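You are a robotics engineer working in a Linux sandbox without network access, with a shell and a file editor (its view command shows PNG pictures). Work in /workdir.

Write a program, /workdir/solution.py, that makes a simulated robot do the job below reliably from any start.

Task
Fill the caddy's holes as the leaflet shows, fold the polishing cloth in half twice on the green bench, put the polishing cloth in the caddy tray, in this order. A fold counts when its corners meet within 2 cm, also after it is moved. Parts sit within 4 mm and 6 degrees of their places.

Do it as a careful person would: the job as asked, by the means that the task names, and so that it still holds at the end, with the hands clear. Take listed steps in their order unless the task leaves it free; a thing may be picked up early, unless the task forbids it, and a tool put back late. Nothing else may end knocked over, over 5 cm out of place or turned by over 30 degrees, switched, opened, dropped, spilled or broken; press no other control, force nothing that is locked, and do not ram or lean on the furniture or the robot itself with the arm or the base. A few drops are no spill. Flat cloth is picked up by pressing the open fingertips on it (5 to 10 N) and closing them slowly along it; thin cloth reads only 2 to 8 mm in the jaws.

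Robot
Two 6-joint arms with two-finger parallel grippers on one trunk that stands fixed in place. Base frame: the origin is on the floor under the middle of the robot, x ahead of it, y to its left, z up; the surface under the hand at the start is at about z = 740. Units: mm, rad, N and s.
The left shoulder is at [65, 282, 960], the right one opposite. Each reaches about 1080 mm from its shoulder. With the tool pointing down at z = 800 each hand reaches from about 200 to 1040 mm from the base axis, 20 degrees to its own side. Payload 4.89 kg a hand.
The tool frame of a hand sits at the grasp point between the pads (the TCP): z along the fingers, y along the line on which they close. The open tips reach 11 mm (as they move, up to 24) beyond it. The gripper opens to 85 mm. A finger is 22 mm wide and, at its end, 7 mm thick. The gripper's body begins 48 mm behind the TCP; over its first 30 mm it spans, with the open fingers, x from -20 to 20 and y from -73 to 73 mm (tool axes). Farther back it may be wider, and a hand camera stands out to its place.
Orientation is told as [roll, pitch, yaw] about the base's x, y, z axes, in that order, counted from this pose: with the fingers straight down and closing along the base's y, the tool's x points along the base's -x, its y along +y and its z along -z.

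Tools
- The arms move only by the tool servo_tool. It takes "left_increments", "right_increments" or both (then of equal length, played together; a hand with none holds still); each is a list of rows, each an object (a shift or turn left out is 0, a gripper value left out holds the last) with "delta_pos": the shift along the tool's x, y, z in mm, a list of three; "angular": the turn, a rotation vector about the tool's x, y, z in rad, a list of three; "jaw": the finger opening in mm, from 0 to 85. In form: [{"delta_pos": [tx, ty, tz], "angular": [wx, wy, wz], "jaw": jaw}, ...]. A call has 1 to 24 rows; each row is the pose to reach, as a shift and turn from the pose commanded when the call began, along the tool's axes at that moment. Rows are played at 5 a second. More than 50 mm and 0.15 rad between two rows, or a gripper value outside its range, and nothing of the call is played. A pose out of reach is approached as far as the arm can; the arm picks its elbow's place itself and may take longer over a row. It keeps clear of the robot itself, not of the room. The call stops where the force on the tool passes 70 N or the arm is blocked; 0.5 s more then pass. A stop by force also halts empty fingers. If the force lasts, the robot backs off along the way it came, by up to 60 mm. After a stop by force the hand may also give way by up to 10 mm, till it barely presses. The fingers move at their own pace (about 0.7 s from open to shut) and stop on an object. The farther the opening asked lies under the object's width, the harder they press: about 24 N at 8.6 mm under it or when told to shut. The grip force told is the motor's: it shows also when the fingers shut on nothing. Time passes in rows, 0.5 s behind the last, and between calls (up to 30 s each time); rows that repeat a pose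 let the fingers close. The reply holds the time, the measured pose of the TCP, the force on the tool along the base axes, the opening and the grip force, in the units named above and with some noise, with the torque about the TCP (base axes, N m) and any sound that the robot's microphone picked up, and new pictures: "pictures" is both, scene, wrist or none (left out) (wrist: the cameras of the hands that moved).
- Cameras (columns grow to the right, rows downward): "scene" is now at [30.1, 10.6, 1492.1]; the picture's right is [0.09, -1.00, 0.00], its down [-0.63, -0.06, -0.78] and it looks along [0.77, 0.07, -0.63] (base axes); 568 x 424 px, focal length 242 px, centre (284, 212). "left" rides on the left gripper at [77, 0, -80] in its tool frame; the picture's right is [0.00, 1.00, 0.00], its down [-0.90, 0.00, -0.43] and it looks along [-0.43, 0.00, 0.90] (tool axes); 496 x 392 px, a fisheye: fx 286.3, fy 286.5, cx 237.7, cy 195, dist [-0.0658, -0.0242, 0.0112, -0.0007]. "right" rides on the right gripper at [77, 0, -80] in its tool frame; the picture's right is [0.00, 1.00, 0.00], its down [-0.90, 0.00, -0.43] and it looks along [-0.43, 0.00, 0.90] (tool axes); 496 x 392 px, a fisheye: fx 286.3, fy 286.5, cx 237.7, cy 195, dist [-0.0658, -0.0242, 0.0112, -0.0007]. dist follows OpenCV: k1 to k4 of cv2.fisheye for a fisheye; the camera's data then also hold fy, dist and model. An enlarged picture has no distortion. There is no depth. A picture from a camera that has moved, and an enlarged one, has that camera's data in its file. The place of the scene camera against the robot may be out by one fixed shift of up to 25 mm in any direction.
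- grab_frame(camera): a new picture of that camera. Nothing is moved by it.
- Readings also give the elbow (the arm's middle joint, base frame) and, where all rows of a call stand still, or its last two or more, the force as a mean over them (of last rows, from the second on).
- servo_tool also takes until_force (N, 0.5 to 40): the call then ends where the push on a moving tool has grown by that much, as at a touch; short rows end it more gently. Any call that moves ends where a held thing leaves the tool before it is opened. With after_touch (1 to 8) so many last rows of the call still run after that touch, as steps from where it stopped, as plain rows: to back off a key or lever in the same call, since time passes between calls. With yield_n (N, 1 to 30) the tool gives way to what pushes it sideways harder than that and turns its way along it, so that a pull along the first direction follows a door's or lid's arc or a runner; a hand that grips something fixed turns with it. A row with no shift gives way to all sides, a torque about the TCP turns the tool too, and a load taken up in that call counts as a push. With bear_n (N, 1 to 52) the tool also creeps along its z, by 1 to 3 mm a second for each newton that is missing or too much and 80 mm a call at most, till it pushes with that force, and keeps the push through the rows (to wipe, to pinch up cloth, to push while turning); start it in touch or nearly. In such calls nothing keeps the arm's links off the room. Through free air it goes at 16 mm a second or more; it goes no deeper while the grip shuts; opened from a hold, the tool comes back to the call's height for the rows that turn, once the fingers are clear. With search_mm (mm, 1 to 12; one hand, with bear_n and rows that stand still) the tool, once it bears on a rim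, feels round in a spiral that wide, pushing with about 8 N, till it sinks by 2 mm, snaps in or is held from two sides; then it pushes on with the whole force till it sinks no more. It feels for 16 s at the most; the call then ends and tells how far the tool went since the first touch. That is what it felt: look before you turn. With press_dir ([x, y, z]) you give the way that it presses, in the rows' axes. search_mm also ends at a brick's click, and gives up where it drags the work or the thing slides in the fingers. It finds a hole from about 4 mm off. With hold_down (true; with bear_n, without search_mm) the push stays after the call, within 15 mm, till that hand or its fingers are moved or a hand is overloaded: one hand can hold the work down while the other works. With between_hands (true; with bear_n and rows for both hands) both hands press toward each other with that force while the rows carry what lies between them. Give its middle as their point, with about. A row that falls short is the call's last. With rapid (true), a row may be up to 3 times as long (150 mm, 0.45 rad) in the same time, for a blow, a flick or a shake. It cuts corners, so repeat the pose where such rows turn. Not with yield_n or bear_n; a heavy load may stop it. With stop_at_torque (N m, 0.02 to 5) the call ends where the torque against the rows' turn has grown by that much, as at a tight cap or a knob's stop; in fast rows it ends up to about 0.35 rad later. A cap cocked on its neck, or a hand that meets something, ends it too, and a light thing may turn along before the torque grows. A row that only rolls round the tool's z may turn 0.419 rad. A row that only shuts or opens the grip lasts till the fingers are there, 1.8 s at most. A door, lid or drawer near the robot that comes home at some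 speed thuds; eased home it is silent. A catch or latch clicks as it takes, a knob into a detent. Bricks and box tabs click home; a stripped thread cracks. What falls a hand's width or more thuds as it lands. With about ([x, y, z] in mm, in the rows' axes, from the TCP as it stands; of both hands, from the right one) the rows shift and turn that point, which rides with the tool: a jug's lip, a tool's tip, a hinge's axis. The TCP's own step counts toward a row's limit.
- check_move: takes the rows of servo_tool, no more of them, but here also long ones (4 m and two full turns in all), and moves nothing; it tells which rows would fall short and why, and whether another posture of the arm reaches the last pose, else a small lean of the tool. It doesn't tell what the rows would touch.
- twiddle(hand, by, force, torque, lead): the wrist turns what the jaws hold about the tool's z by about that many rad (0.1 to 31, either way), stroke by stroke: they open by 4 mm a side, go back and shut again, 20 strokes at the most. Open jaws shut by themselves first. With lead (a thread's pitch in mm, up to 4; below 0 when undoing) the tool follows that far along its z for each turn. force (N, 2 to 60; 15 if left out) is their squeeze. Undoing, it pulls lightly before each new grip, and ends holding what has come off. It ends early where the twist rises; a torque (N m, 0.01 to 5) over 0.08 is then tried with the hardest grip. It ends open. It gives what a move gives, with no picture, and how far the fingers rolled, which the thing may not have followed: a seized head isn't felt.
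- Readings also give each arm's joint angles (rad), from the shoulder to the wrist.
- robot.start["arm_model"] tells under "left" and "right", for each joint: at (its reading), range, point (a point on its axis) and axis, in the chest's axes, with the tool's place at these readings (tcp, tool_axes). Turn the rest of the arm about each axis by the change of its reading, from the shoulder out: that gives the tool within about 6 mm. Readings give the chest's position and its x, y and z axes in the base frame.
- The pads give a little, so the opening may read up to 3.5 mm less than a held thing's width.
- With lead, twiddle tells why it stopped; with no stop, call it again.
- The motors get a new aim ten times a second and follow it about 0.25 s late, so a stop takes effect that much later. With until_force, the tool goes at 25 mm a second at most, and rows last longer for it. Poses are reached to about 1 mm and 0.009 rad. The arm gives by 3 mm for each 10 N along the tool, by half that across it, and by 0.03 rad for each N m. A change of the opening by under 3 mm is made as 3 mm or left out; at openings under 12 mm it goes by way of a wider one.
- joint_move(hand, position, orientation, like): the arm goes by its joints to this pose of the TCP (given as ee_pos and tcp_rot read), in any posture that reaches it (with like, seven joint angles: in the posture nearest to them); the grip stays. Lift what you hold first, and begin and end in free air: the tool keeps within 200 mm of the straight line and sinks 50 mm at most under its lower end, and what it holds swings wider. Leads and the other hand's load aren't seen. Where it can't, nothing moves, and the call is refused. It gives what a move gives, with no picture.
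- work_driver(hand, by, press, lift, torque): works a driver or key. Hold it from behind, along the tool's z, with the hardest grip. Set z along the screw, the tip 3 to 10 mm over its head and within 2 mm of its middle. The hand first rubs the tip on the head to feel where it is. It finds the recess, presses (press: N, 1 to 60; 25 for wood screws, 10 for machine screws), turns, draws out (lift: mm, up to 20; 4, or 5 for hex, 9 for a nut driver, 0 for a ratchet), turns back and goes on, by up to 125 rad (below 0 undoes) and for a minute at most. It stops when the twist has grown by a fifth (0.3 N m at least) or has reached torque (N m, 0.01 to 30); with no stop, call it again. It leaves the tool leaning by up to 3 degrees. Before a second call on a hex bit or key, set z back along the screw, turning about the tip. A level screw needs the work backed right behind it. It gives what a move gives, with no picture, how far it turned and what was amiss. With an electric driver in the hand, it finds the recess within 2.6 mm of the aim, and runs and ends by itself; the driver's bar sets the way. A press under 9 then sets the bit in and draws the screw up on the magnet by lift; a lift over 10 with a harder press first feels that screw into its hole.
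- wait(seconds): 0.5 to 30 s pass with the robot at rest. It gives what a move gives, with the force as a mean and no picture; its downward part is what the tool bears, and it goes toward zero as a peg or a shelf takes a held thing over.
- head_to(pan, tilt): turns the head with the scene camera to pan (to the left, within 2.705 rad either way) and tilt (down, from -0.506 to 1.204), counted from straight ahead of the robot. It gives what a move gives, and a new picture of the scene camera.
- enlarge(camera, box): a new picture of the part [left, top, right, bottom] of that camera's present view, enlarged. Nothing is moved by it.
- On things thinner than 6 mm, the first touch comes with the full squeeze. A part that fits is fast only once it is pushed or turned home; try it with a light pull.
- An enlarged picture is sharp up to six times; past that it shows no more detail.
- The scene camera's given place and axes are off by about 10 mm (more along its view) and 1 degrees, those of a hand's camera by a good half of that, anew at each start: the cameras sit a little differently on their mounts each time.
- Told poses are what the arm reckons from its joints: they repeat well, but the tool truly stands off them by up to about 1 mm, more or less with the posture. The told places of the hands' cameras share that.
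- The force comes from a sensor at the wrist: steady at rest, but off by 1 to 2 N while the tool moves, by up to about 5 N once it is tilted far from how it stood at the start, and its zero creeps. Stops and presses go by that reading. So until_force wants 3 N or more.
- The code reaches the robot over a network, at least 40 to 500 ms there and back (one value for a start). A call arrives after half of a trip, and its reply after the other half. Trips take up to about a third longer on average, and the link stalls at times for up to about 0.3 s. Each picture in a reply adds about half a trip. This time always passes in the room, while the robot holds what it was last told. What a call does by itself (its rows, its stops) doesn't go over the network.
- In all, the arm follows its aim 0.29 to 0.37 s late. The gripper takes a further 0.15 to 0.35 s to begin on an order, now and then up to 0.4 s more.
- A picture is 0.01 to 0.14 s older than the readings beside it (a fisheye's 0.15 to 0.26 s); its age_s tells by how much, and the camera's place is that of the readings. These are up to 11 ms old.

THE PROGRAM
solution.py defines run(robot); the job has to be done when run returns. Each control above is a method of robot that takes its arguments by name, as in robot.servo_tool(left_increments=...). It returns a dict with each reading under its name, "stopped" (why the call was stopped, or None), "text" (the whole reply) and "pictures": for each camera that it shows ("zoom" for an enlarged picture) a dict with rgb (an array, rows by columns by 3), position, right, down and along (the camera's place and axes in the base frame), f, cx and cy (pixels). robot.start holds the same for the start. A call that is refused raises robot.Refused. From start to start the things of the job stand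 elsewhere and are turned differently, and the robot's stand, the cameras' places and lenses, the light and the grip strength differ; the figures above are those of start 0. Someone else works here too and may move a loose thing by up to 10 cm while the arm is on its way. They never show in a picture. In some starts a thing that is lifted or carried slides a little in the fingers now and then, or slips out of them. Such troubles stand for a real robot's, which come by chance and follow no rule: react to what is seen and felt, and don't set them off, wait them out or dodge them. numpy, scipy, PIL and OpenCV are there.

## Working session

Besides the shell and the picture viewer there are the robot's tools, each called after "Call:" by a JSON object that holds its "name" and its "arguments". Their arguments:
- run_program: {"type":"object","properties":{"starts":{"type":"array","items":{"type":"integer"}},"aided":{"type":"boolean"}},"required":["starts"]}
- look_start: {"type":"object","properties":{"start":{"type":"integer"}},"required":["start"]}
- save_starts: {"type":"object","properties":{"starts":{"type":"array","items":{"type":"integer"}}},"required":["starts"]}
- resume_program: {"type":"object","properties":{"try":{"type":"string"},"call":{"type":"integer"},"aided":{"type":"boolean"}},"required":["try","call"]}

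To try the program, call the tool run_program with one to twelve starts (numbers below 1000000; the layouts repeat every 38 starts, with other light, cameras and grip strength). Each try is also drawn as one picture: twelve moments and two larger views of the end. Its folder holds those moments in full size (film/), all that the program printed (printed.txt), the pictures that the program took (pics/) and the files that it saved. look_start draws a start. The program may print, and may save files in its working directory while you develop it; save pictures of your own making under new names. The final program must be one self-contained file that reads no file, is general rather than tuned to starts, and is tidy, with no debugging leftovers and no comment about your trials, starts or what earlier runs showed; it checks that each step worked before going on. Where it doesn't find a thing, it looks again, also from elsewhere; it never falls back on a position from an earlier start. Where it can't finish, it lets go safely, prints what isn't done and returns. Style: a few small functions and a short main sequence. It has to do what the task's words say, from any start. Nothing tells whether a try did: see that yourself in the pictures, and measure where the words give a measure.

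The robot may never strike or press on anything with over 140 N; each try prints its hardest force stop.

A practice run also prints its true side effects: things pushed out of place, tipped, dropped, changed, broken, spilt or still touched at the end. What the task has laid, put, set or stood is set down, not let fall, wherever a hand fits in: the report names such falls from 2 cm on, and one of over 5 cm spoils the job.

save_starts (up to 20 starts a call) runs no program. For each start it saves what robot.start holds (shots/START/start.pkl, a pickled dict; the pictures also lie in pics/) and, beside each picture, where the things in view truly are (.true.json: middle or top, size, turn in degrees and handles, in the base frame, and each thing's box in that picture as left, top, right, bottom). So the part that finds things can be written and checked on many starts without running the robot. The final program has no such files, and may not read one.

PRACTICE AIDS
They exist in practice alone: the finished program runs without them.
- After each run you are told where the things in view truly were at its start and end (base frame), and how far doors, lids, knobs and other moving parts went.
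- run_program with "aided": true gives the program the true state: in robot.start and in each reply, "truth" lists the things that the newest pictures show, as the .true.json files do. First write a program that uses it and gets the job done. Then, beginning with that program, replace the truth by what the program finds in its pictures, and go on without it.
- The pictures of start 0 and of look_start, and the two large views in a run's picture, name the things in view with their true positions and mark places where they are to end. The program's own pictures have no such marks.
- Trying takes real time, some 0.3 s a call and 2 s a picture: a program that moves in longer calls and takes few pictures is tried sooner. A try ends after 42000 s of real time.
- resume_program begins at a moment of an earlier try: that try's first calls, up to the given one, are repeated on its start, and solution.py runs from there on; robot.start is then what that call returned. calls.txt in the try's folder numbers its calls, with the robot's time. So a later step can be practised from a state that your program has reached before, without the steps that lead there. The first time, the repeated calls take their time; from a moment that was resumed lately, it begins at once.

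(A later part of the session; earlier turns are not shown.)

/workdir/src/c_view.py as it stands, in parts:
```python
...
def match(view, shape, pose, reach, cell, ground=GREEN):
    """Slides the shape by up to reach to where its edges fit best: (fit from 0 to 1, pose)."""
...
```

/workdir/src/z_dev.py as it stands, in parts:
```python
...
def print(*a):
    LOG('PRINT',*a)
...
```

View /workdir/view/a.png

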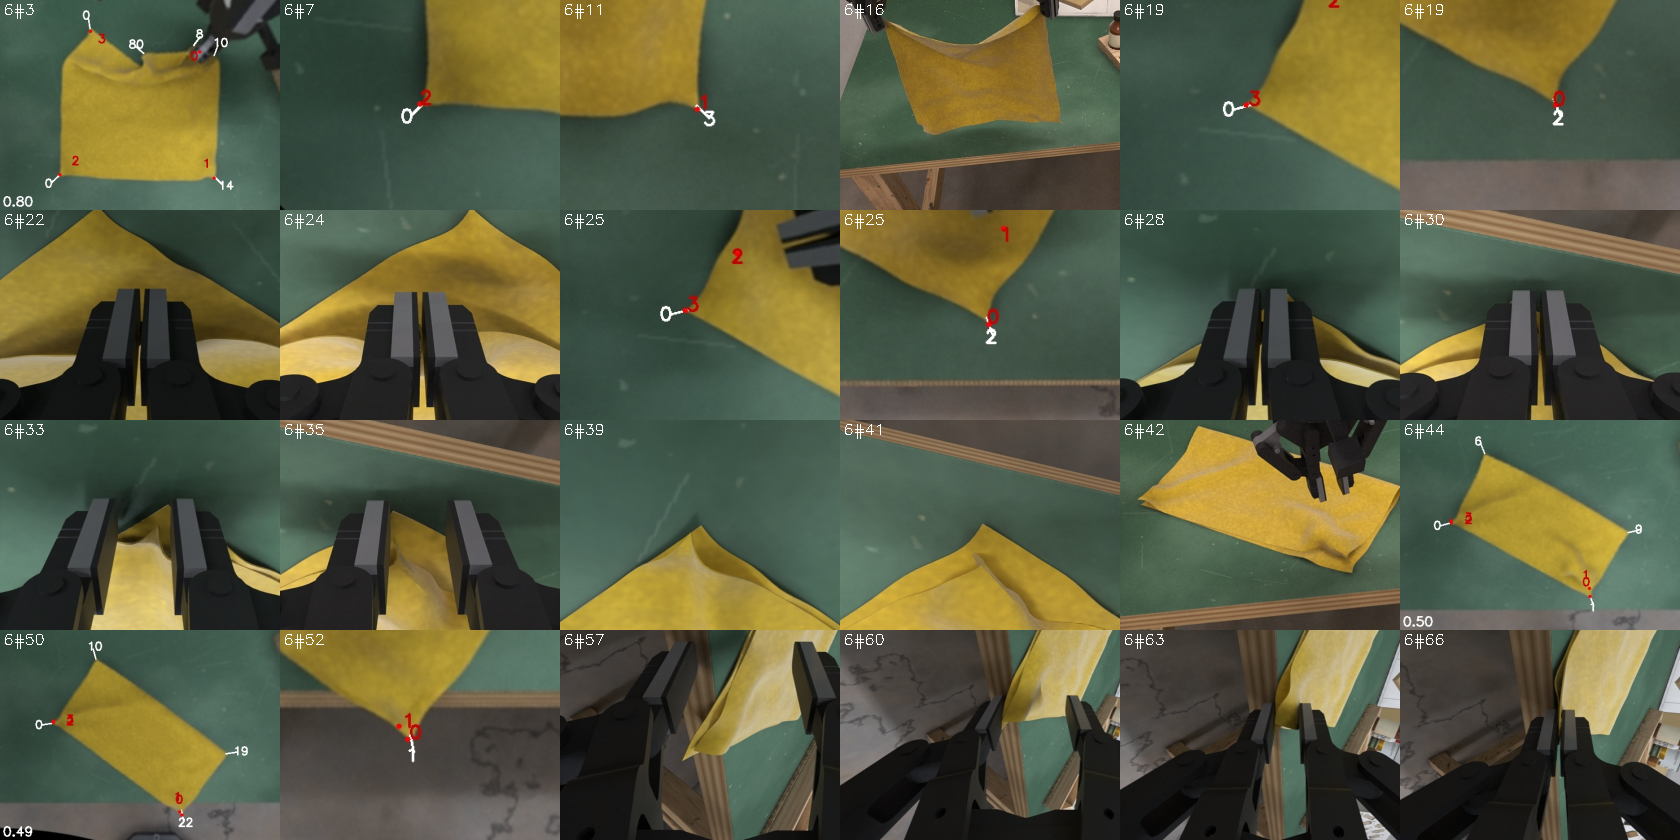

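```bash
cd /workdir && f(){ sed -E 's/servo t=[0-9.]+\/[0-9]+ //; s/([0-9]{2,})\.[0-9]+/\1/g; s/, /,/g' | grep -v -e "'pictures'" -e 'TRUE polishing cloth' | cut -c1-200; }; awk '/plan beeswax/{p=1} /plan cork/{p=0} p' runs/038_start25/log.txt | f | tail -42; echo ------; awk '/plan oil/{n++} n>=1&&n<4' runs/038_start8/log.txt | f | head -50
```

```text
in hand fit 0.35 [-3.8 -2.1  0. ]
  #96 R1 [857 -155 822] [ 0  0 33] F[-0.8 0.2 -1.3] w54 g27 
      TRUE beeswax jar [852,-158,796] -100 20
  #97 R1 [857 -154 821] [ 0  0 33] F[-0.9 0.1 -0.8] w54 g28 
      TRUE beeswax jar [852,-157,796] -100 20
  #98 R15 [857 -154 819] [ 0  0 33] F[-0.4 1.7 -0.5] w54 g27 {'until_force': 4} stopped in row 4 (right hand): touch
      TRUE beeswax jar [852,-157,793] -100 20
depth [-0.4  0.9 23. ]
  #99 R8 [855 -152 808] [ 1  1 34] F[0.1 -0.2 0.8] w55 g28 {'bear_n': 8,'search_mm': 4} the right tool went since the first touch: [-2.8,1.4,-9.9] stopped in row 8 (right hand): it sank and bears agai
      TRUE polishing caddy [828,-268,754] 4.0 0
      TRUE shellac bottle [741,-166,804] 152 0
      TRUE oil dropper [788,-162,797] 150 0
      TRUE beeswax jar [849,-155,783] -99 25
searched [-1.9  2.7 12]
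  #100 R3 [857 -155 830] [ 0  0 34] F[-0.4 -0.1 -1.0] w55 g27 
      TRUE beeswax jar [851,-158,805] -100 24
caddy fit 0.36 [ 827 -268  740. ] 4.08
in hand fit 0.31 [-2.7 -1.7  0. ]
  #102 R2 [843 -157 822] [ 0  0 34] F[-0.2 -1.1 -0.6] w55 g27 
      TRUE beeswax jar [838,-160,797] -99 24
  #103 R1 [844 -157 822] [ 0  0 34] F[0.1 -1.1 -0.6] w55 g27 
  #104 R15 [844 -157 819] [ 0  0 34] F[-0.5 1.1 0.4] w55 g28 {'until_force': 4} stopped in row 4 (right hand): touch
      TRUE beeswax jar [838,-160,794] -99 24
depth [ 0.3  0.5 23]
  #105 R8 [848 -153 809] [ 1  0 34] F[1.9 0.3 1.5] w55 g28 {'bear_n': 8,'search_mm': 4} the right tool went since the first touch: [4.6,3.2,-9.6] stopped in row 8 (right hand): it sank and bears again
      TRUE polishing caddy [824,-269,754] 5.0 0
      TRUE shellac bottle [736,-168,804] 152 0
      TRUE oil dropper [783,-163,797] 151 0
      TRUE beeswax jar [842,-156,784] -98 26
searched [ 5.   4.6 12]
  #106 R3 [843 -158 830] [ 0  0 34] F[-0.7 0.4 -1.2] w55 g28 
      TRUE beeswax jar [837,-162,805] -98 26
PRINT Trying again: the beeswax jar does not go into its hole
  #107 L2 [540 520 1120] [0 0 0] F[1.3 -0.6 0.5] w85 g0 
      TRUE beeswax jar [837,-161,805] -98 26
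  #108 L1 [540 520 1120] [0 0 0] F[1.0 -0.1 -0.1] w85 g0 
  #109 R18 [843 -158 819] [ 0  0 34] F[-0.1 -0.2 -1.3] w55 g27 {'until_force': 4} stopped in row 5 (right hand): touch
      TRUE beeswax jar [837,-161,795] -98 26
  #110 R2 [843 -157 820] [ 0  0 34] F[-0.5 -1.1 0.1] w70 g0 
      TRUE beeswax jar [838,-160,782] -92 32
  #111 R4 [843 -157 905] [ 0  0 34] F[-0.8 -0.3 -0.4] w70 g0 
  #112 L8 [719 221 1199] [0 0 0] F[0.7 -1.1 0.3] w85 g0 R8 [719 -218 1199] [0 0 0] F[-0.1 -0.1 0.5] w85 g0 
------
plan oil dropper True 10 right 2.5 [781 126 740. ] [ 821 -252  746. ]
  #31 L14 [540 520 1120] [0 0 0] F[0.0 0.1 -0.7] w85 g0 R14 [781 126 897] [  0  10 -75] F[-0.3 -0.8 0.0] w84 g0 
  #33 R1 [781 125 866] [  0  10 -75] F[0.2 -0.8 0.2] w51 g0 
  #35 R8 [781 126 801] [  0  10 -75] F[0.0 -0.4 0.0] w51 g0 {'until_force': 6}
closer 0.95 [ 0.4 -0.4  0. ]
  #37 R1 [781 126 802] [  0  10 -75] F[-0.3 -0.3 0.3] w51 g0 
  #38 R4 [781 126 802] [  0  10 -75] F[-0.4 -0.5 0.4] w27 g31 
  #39 R6 [781 126 912] [  0  10 -75] F[0.0 -0.6 -1.1] w27 g31 
      TRUE oil dropper [780,127,901] -106 0
  #40 R14 [808 -142 934] [  0  10 -57] F[-0.3 -0.7 0.1] w17 g0  heard: thud stopped in row 8 (right hand): the held thing left the tool; the commanded pose is now the measured one
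      TRUE oil dropper [772,-136,754] -25 90
PRINT Trying again: stopped in row 8 (right hand): the held thing left the tool; the commanded pose is now the measured one
  #41 L2 [540 520 1120] [0 0 0] F[0.0 -0.1 -0.7] w85 g0 
      TRUE oil dropper [771,-135,754] -25 90
  #42 L1 [540 520 1120] [0 0 0] F[-0.1 0.2 -0.6] w85 g0 
  #43 R2 [808 -142 934] [  0  10 -57] F[-0.4 -0.8 0.0] w32 g0 
  #44 R1 [808 -142 934] [  0  10 -57] F[-0.4 -0.7 -0.3] w32 g0 
  #45 L9 [720 220 1200] [0 0 0] F[-0.8 0.4 -0.6] w85 g0 R9 [719 -220 1199] [0 0 0] F[-0.4 0.0 0.3] w85 g0 
plan oil dropper False 173 right 17 [791 -90 754. ] [700. -60. 740.]
  #47 L24 [539 520 1119] [0 0 0] F[-0.1 0.2 -0.7] w85 g0 R24 [765 -145 898] [   0   55 -115] F[1.2 -2.6 0.0] w85 g0 
  #49 R2 [767 -144 841] [   5   54 -110] F[3.1 0.2 28] w53 g3 
  #51 R9 [768 -144 839] [   6   53 -109] F[0.2 -2.4 1.7] w52 g0 {'until_force': 6} stopped in row 2 (right hand): touch
      TRUE shellac bottle [790,-215,804] -114 0
PRINT Trying again: the hand met something on its way down to the oil dropper
  #52 L2 [539 520 1119] [0 0 0] F[-0.5 0.5 -0.4] w85 g0 
  #53 L1 [539 520 1119] [0 0 0] F[-0.5 0.3 -0.3] w85 g0 
  #54 R2 [767 -144 841] [   6   53 -110] F[0.0 -3.0 0.5] w67 g0 
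      TRUE shellac bottle [791,-215,804] -114 0
  #55 R3 [768 -144 905] [   6   53 -110] F[0.7 -2.5 -0.2] w67 g0 
  #56 L22 [720 220 1199] [0 0 0] F[-0.4 0.5 -0.5] w85 g0 R22 [719 -220 1200] [0 0 0] F[-0.8 0.1 0.5] w85 g0 
plan oil dropper False 175 right 17 [791 -90 754. ] [700. -60. 740.]
  #58 L24 [539 519 1121] [0 0 0] F[0.1 0.2 -0.7] w85 g0 R24 [764 -144 898] [   0   55 -115] F[0.0 -3.3 0.3] w85 g0 
  #60 R2 [767 -144 841] [   5   54 -110] F[2.4 0.6 27] w53 g3 
      TRUE shellac bottle [791,-215,804] -115 0
  #62 R9 [768 -144 839] [   6   53 -109] F[0.2 -2.0 1.8] w52 g0 {'until_force': 6} stopped in row 2 (right hand): touch
PRINT Trying again: the hand met something on its way down to the oil dropper
  #63 L2 [539 519 1121] [0 0 0] F[-0.6 0.1 -1.3] w85 g0 
      TRUE shellac bottle [791,-215,804] -114 0
  #64 L1 [539 519 1121] [0 0 0] F[-0.4 0.3 -1.1] w85 g0 
  #65 R2 [768 -144 840] [   6   54 -110] F[1.1 -1.7 1.7] w67 g0 
      TRUE shellac bottle [791,-215,804] -116 0
  #66 R3 [768 -144 905] [   6   54 -110] F[-0.4 -3.6 0.4] w67 g0 
  #67 L22 [719 220 1199] [0 0 0] F[0.0 0.2 -0.9] w85 g0 R22 [721 -219 1199] [0 0 0] F[-0.2 -0.2 0.2] w85 g0 
```

```bash
cd /workdir && f(){ sed -E 's/servo t=[0-9.]+\/[0-9]+ //; s/([0-9]{2,})\.[0-9]+/\1/g; s/, /,/g' | grep -v -e "'pictures'" -e 'TRUE polishing cloth' | cut -c1-160; }; awk '/plan beeswax/{p=1} /plan cork/{p=0} p' runs/038_start25/log.txt | f | head -34; python3 - <<'E'
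import glob,re,collections
D=collections.defaultdict(list)
for f in sorted(glob.glob('/workdir/runs/0[23][89]_*/log.txt')):
    part=None;last={}
    for l in open(f):
        if l.startswith('plan'): part=l.split()[1]
        m=re.match(r'\s+TRUE (\w+) \w+ \[.*\] (\S+) (\S+)',l)
        if m: last[m[1]]=m[3]
        if l.startswith('in hand fit'):
            v=[float(x) for x in re.findall(r'-?\d+\.\d*',l)]
            D[part].append(f"{v[0]:.2f}/{(v[1]**2+v[2]**2)**.5:.1f}"+(f"(t{last.get(part)} {f[14:-8]})" if last.get(part) not in('0','1') else ''))
for k,v in D.items(): print(k,*v)
E
grep -l "Trying again" runs/0[23][89]_*/log.txt | while read f; do echo $f; grep "Trying again" $f | uniq -c | cut -c1-120; done
```

```text
plan beeswax jar False 0.03 left 0.0 [841 248 740. ] [725. -25. 740.]
  #64 L11 [842 249 896] [0 0 0] F[-0.1 0.0 0.3] w84 g0 R11 [540 -520 1119] [0 0 0] F[-0.3 -0.3 -0.3] w85 g0 
  #66 L1 [841 249 854] [0 0 0] F[1.0 0.0 -0.3] w80 g0 
  #68 L8 [841 249 790] [0 0 0] F[0.8 -0.8 0.0] w80 g0 {'until_force': 6}
closer 0.8 [0.3 0.4 0. ]
  #70 L1 [841 250 790] [0 0 0] F[1.2 -0.5 0.0] w80 g0 
  #71 L4 [841 250 790] [0 0 0] F[0.7 -0.2 0.3] w55 g27 
      TRUE beeswax jar [840,250,767] -89 0
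  #72 L4 [841 250 855] [0 0 0] F[-0.2 -0.1 -1.8] w55 g27 
      TRUE beeswax jar [841,250,832] -89 0
  #73 L11 [724 -25 803] [  0   0 -30] F[0.9 0.2 -1.0] w55 g27 
      TRUE beeswax jar [724,-24,780] -119 0
  #74 L12 [725 -25 790] [  0   0 -30] F[0.5 -0.4 0.7] w55 g28 {'until_force': 4} stopped in row 10 (left hand): touch
      TRUE beeswax jar [725,-24,767] -119 0
  #75 L2 [725 -24 790] [  0   1 -30] F[0.3 0.3 0.5] w68 g0 
  #76 L5 [724 -24 905] [  0   0 -30] F[0.6 0.6 -0.2] w68 g0 
  #77 L9 [719 219 1200] [0 0 0] F[0.1 0.1 -1.0] w85 g0 R9 [719 -219 1199] [0 0 0] F[-0.1 -0.6 0.1] w85 g0 
plan beeswax jar True 4.1 right 0.0 [724 -25 740. ] [ 864 -153.   746. ]
  #79 L11 [540 521 1120] [0 0 0] F[0.9 0.5 -0.3] w85 g0 R11 [725 -25 895] [ 0  0 15] F[-0.2 -0.3 0.8] w85 g0 
  #81 R1 [725 -24 855] [ 0  0 15] F[-0.6 0.2 0.6] w80 g0 
  #83 R8 [725 -24 790] [ 0  0 15] F[-0.4 0.0 0.2] w80 g0 {'until_force': 6}
closer 0.82 [-0.2  0.3  0. ]
  #85 R1 [725 -24 790] [ 0  0 15] F[-0.2 -0.1 0.2] w80 g0 
  #86 R4 [725 -24 790] [ 0  0 15] F[0.2 -0.4 0.4] w55 g27 
      TRUE beeswax jar [725,-25,767] -119 0
  #87 R7 [725 -24 914] [ 0  0 15] F[-0.6 -0.7 -2.0] w55 g27 
      TRUE beeswax jar [724,-25,892] -119 0
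  #88 R9 [865 -152 832] [ 0  0 33] F[-0.8 0.3 -0.4] w54 g27 
      TRUE beeswax jar [863,-153,805] -101 4
caddy fit 0.35 [ 846 -262  740. ] 3.12
in hand fit 0.39 [-6.6 -5.4  0. ]
  #90 R1 [864 -153 822] [ 0  0 33] F[-0.1 0.4 -0.7] w54 g27 
      TRUE beeswax jar [862,-153,795] -101 4
  #91 R1 [864 -151 821] [ 0  0 33] F[-0.3 -0.5 -0.7] w54 g27 
shellac 0.51/2.2 0.52/2.2 0.70/2.8 0.63/1.0 0.65/2.1 0.48/1.5 0.56/0.5 0.57/3.8 0.49/2.1 0.67/0.6 0.60/2.9 0.58/0.6 0.49/1.7 0.45/4.1 0.51/1.2 0.63/1.4 0.61/0.9 0.45/3.6 0.52/1.5 0.49/1.2 0.63/0.9 0.68/0.9 0.55/1.9
oil 0.63/1.5 0.65/1.3 0.63/1.3 0.72/0.7 0.77/1.3 0.58/2.0 0.68/0.8 0.65/0.9 0.59/1.6 0.65/0.4 0.72/1.3 0.70/1.2 0.61/1.6 0.60/2.2 0.74/1.1 0.55/1.1 0.55/0.2 0.71/1.9 0.64/0.5 0.64/0.8 0.73/0.1 0.64/1.2
beeswax 0.64/1.9 0.63/1.2 0.69/0.5 0.43/1.9 0.45/0.4 0.66/0.9 0.40/0.5 0.64/1.5 0.63/0.5 0.74/0.5 0.63/0.8 0.41/1.9 0.64/0.9 0.56/2.3 0.34/0.6 0.59/0.4 0.58/0.9 0.39/8.5(t4 038_start25) 0.35/4.3(t20 038_start25) 0.31/3.2(t24 038_start25) 0.64/1.4 0.65/0.6 0.36/4.2(t3 038_start7)
cork 0.29/2.6 0.28/2.3 0.26/1.1 0.50/0.9 0.40/0.2 0.24/1.9 0.52/1.4 0.29/8.2 0.48/0.8 0.53/0.9 0.32/7.7 0.35/5.6 0.35/2.1 0.26/1.2 0.52/0.5 0.43/2.4 0.28/8.5 0.51/0.7 0.45/1.8
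runs/029_start0/log.txt
      1 PRINT Trying again: stopped in row 14 (left hand): the held thing left the tool; the commanded pose is now the m
      1 PRINT Trying again: stopped in row 5 (right hand): the held thing left the tool; the commanded pose is now the m
      1 PRINT Trying again: the fingers have missed the cloth
runs/029_start15/log.txt
      1 PRINT Trying again: the cork block is not in the jaws
      1 PRINT Trying again: stopped in row 6 (left hand): the held thing left the tool; the commanded pose is now the me
runs/029_start2/log.txt
      1 PRINT Trying again: the beeswax jar is not where it was
      1 PRINT Trying again: stopped in row 4 (left hand): the held thing left the tool; the commanded pose is now the me
runs/029_start3/log.txt
      1 PRINT Trying again: stopped in row 8 (right hand): the held thing left the tool; the commanded pose is now the m
runs/029_start31/log.txt
      1 PRINT Trying again: no corner of the cloth can be reached
runs/029_start4/log.txt
      1 PRINT Trying again: stopped in row 5 (right hand): the held thing left the tool; the commanded pose is now the m
runs/029_start9/log.txt
      1 PRINT Trying again: stopped in row 5 (right hand): the held thing left the tool; the commanded pose is now the m
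runs/038_start14/log.txt
      1 PRINT Trying again: stopped in row 5 (right hand): the held thing left the tool; the commanded pose is now the m
      3 PRINT Trying again: the fingers have missed the cloth
runs/038_start16/log.txt
      1 PRINT Trying again: the fingers have missed the cloth
runs/038_start20/log.txt
      1 PRINT Trying again: stopped in row 17 (right hand): the force on the tool passed its limit at 75 N (the readings
runs/038_start25/log.txt
      1 PRINT Trying again: the beeswax jar does not go into its hole
      1 PRINT Trying again: the fingers have missed the cloth
runs/038_start7/log.txt
      1 PRINT Trying again: the fingers have missed the cloth
runs/038_start8/log.txt
      1 PRINT Trying again: stopped in row 8 (right hand): the held thing left the tool; the commanded pose is now the m
     22 PRINT Trying again: the hand met something on its way down to the oil dropper
```

```bash
cd /workdir && f(){ sed -E 's/servo t=[0-9.]+\/[0-9]+ //; s/, /,/g' | grep -v -e "'pictures'" -e 'TRUE polishing cloth' | cut -c1-330; }; awk '/#91 /{p=1} /#96 /{p=0} p' runs/038_start25/log.txt | f; echo; grep -h "^depth\|^searched" runs/0[23][89]_*/log.txt | tr -d '[]' | awk '{printf "%s%s ", ($1=="searched"?"s":""), $NF}'; echo; awk '/plan beeswax jar True/{p=1} /plan cork/{p=0} p' runs/038_start7/log.txt | f | tail -18 | cut -c1-200; for r in 029_start0 029_start15 029_start2 029_start3 029_start4 029_start9 038_start14; do echo $r; grep -B3 -A0 "PRINT.*held thing" runs/$r/log.txt | f | grep -v PRINT | cut -c1-100; done
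```

```text
  #91 R1 [864.2 -151.8 821.6] [ 0  0 33] F[-0.3 -0.5 -0.7] w54.9 g27 
      TRUE beeswax jar [862.0,-152.0,794.0] -102.0 4
  #92 R15 [864.4 -151.9 821.3] [ 0  0 33] F[-0.1 -0.3 0.7] w54.9 g27 {'until_force': 4} stopped in row 3 (right hand): touch
depth [ 0.1  0.6 25. ]
  #93 R8 [868.5 -150.3 810.4] [ 0  0 34] F[1.9 3.2 2.7] w54.9 g28 {'bear_n': 8,'search_mm': 4} the right tool went since the first touch: [3.9,1.4,-11.0]
      TRUE polishing caddy [841.0,-264.0,754.0] 4.0 0
      TRUE shellac bottle [755.0,-161.0,804.0] 151.0 0
      TRUE oil dropper [803.0,-157.0,797.0] 150.0 0
      TRUE beeswax jar [863.0,-153.0,784.0] -99.0 20
searched [ 4.2  2.2 14.1]
  #94 R3 [863.7 -153.9 827.6] [-1  0 33] F[-0.2 0.2 -2.1] w54.9 g28 
      TRUE polishing caddy [840.0,-265.0,754.0] 4.0 0
      TRUE shellac bottle [755.0,-162.0,804.0] 151.0 0
      TRUE oil dropper [802.0,-158.0,797.0] 150.0 0
      TRUE beeswax jar [858.0,-156.0,802.0] -100.0 20
      TRUE beeswax jar [858.0,-157.0,802.0] -100.0 20
caddy fit 0.34 [ 839.9 -265.5  740. ] 3.35
in hand fit 0.35 [-3.8 -2.1  0. ]

0. 0. 0.2 0. 1.4 -0.1 -0.2 -0. 0.2 -0.2 0. -0. 0.2 7.7 s0. -0.1 22. s-0.2 0.1 -0.2 -0.1 -0. 0.2 -0.2 -0.1 0.1 -0.1 6.5 s0.2 20.7 s-0.6 21.9 s0. -0.2 0. 0.1 -0.2 0. -0.1 0. 0.3 0.1 -0.2 22.1 s0.2 -0.1 22. s21.8 -0.1 0.1 22.4 s-0.1 0.2 0.2 6.7 s-0.1 26.5 s4.5 0. 3.2 s3.2 0. 25.9 s4. 1.8 0.1 1.9 0.3 -0.1 21.9 s-0.3 21.8 s0.1 0.1 0.1 0. 0.2 20.9 s-0.6 2. -0.3 0.2 22.1 s-0.1 0. 0.1 25. s14.1 23. s12.3 23.1 s12.9 22. s0. -0.2 0. -0.1 -0.4 0.1 0.2 -0.1 22.1 s0. -0.1 -0.1 21.4 s0.4 22. s-0.2 0.2 
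caddy fit 0.65 [ 759.9 -245.7  740. ] -88.18
in hand fit 0.36 [-2.4 -3.4  0. ]
  #75 R1 [868.6 -265.7 821.5] [ -1 -20  47] F[0.1 -0.6 -1.2] w55.2 g24 
      TRUE beeswax jar [868.0,-266.0,796.0] -176.0 2
  #76 R1 [869.3 -266.6 821.6] [ -1 -19  47] F[0.2 -0.1 -1.2] w55.2 g25 
      TRUE beeswax jar [868.0,-267.0,796.0] -177.0 2
  #77 R15 [870.0 -266.4 817.4] [ -1 -20  47] F[3.1 -0.5 -2.1] w55.2 g25 {'until_force': 4} stopped in row 5 (right hand): touch
      TRUE beeswax jar [869.0,-267.0,792.0] -177.0 2
depth [ 1.2 -0.3 21.4]
  #78 R8 [869.6 -265.4 796.4] [ -1 -20  48] F[-0.6 4.8 8.1] w55.2 g24 {'bear_n': 8,'search_mm': 4} the right tool went since the first touch: [0.2,0.5,-2.4]
      TRUE polishing caddy [759.0,-241.0,754.0] -90.0 0
      TRUE shellac bottle [867.0,-162.0,804.0] 31.0 0
      TRUE oil dropper [868.0,-211.0,797.0] 7.0 0
      TRUE beeswax jar [868.0,-267.0,773.0] -176.0 0
searched [0.8 0.7 0.4]
  #79 R2 [869.5 -265.4 796.3] [  0 -20  48] F[0.4 -0.1 0.4] w68.0 g0 
  #80 R5 [869.7 -267.3 902.7] [  0 -20  48] F[0.0 -0.3 -0.1] w68.0 g0 
  #81 L9 [720.1 219.8 1199.7] [0 0 0] F[-0.9 1.1 -0.3] w85.2 g0 R9 [718.7 -219.6 1199.9] [0 0 0] F[0.3 0.5 0.1] w85.2 g0 
029_start0
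      TRUE oil dropper [852.0,421.0,860.0] -8.0 0
  #40 L14 [699.4 60.1 838.0] [  0   0 -15] F[-0.1 0.1 0.3] w15.5 g0  stopped in row 14 (left hand): 
      TRUE oil dropper [713.0,70.0,754.0] -14.0 90
--
      TRUE beeswax jar [701.0,59.0,767.0] 177.0 0
  #103 R7 [700.0 59.5 866.0] [ 0  0 30] F[0.4 0.3 0.0] w44.6 g0  stopped in row 5 (right hand): the 
      TRUE beeswax jar [708.0,47.0,767.0] -174.0 0
029_start15
  #174 L15 [738.5 124.0 886.0] [  0   1 -27] F[0.0 -0.1 -0.3] w0.0 g21 R15 [817.2 -114.2 886.8] [ 0 
029_start2
      TRUE beeswax jar [892.0,134.0,892.0] -154.0 0
  #68 L10 [876.1 29.1 915.6] [  0 -20 -15] F[0.4 1.0 -0.5] w44.7 g0  heard: thud stopped in row 4 (l
      TRUE beeswax jar [907.0,94.0,767.0] -150.0 0
029_start3
      TRUE cork block [701.0,-60.0,838.0] 45.0 3
  #91 R14 [708.8 -322.4 860.0] [ 1  0 36] F[0.3 0.1 0.2] w58.1 g0  stopped in row 8 (right hand): th
      TRUE cork block [710.0,-218.0,779.0] 47.0 20
029_start4
      TRUE cork block [815.0,43.0,763.0] -20.0 0
  #90 R5 [814.6 43.1 862.6] [  1   0 -20] F[0.0 -0.2 -1.3] w57.9 g0  stopped in row 5 (right hand): 
      TRUE cork block [803.0,54.0,762.0] 4.0 0
029_start9
      TRUE cork block [801.0,1.0,763.0] 0.0 0
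  #90 R5 [800.2 1.1 862.7] [0 0 0] F[-0.8 0.1 -0.3] w59.3 g0  stopped in row 5 (right hand): the hel
      TRUE cork block [801.0,1.0,762.0] 0.0 0
038_start14
  #56 R4 [841.9 174.7 790.7] [  0 -20  30] F[0.4 0.4 0.9] w55.3 g27 
  #57 R5 [842.3 175.0 866.8] [  0 -20  30] F[0.7 0.2 -0.3] w43.9 g0  stopped in row 5 (right hand): 
      TRUE beeswax jar [833.0,187.0,767.0] -143.0 0
```

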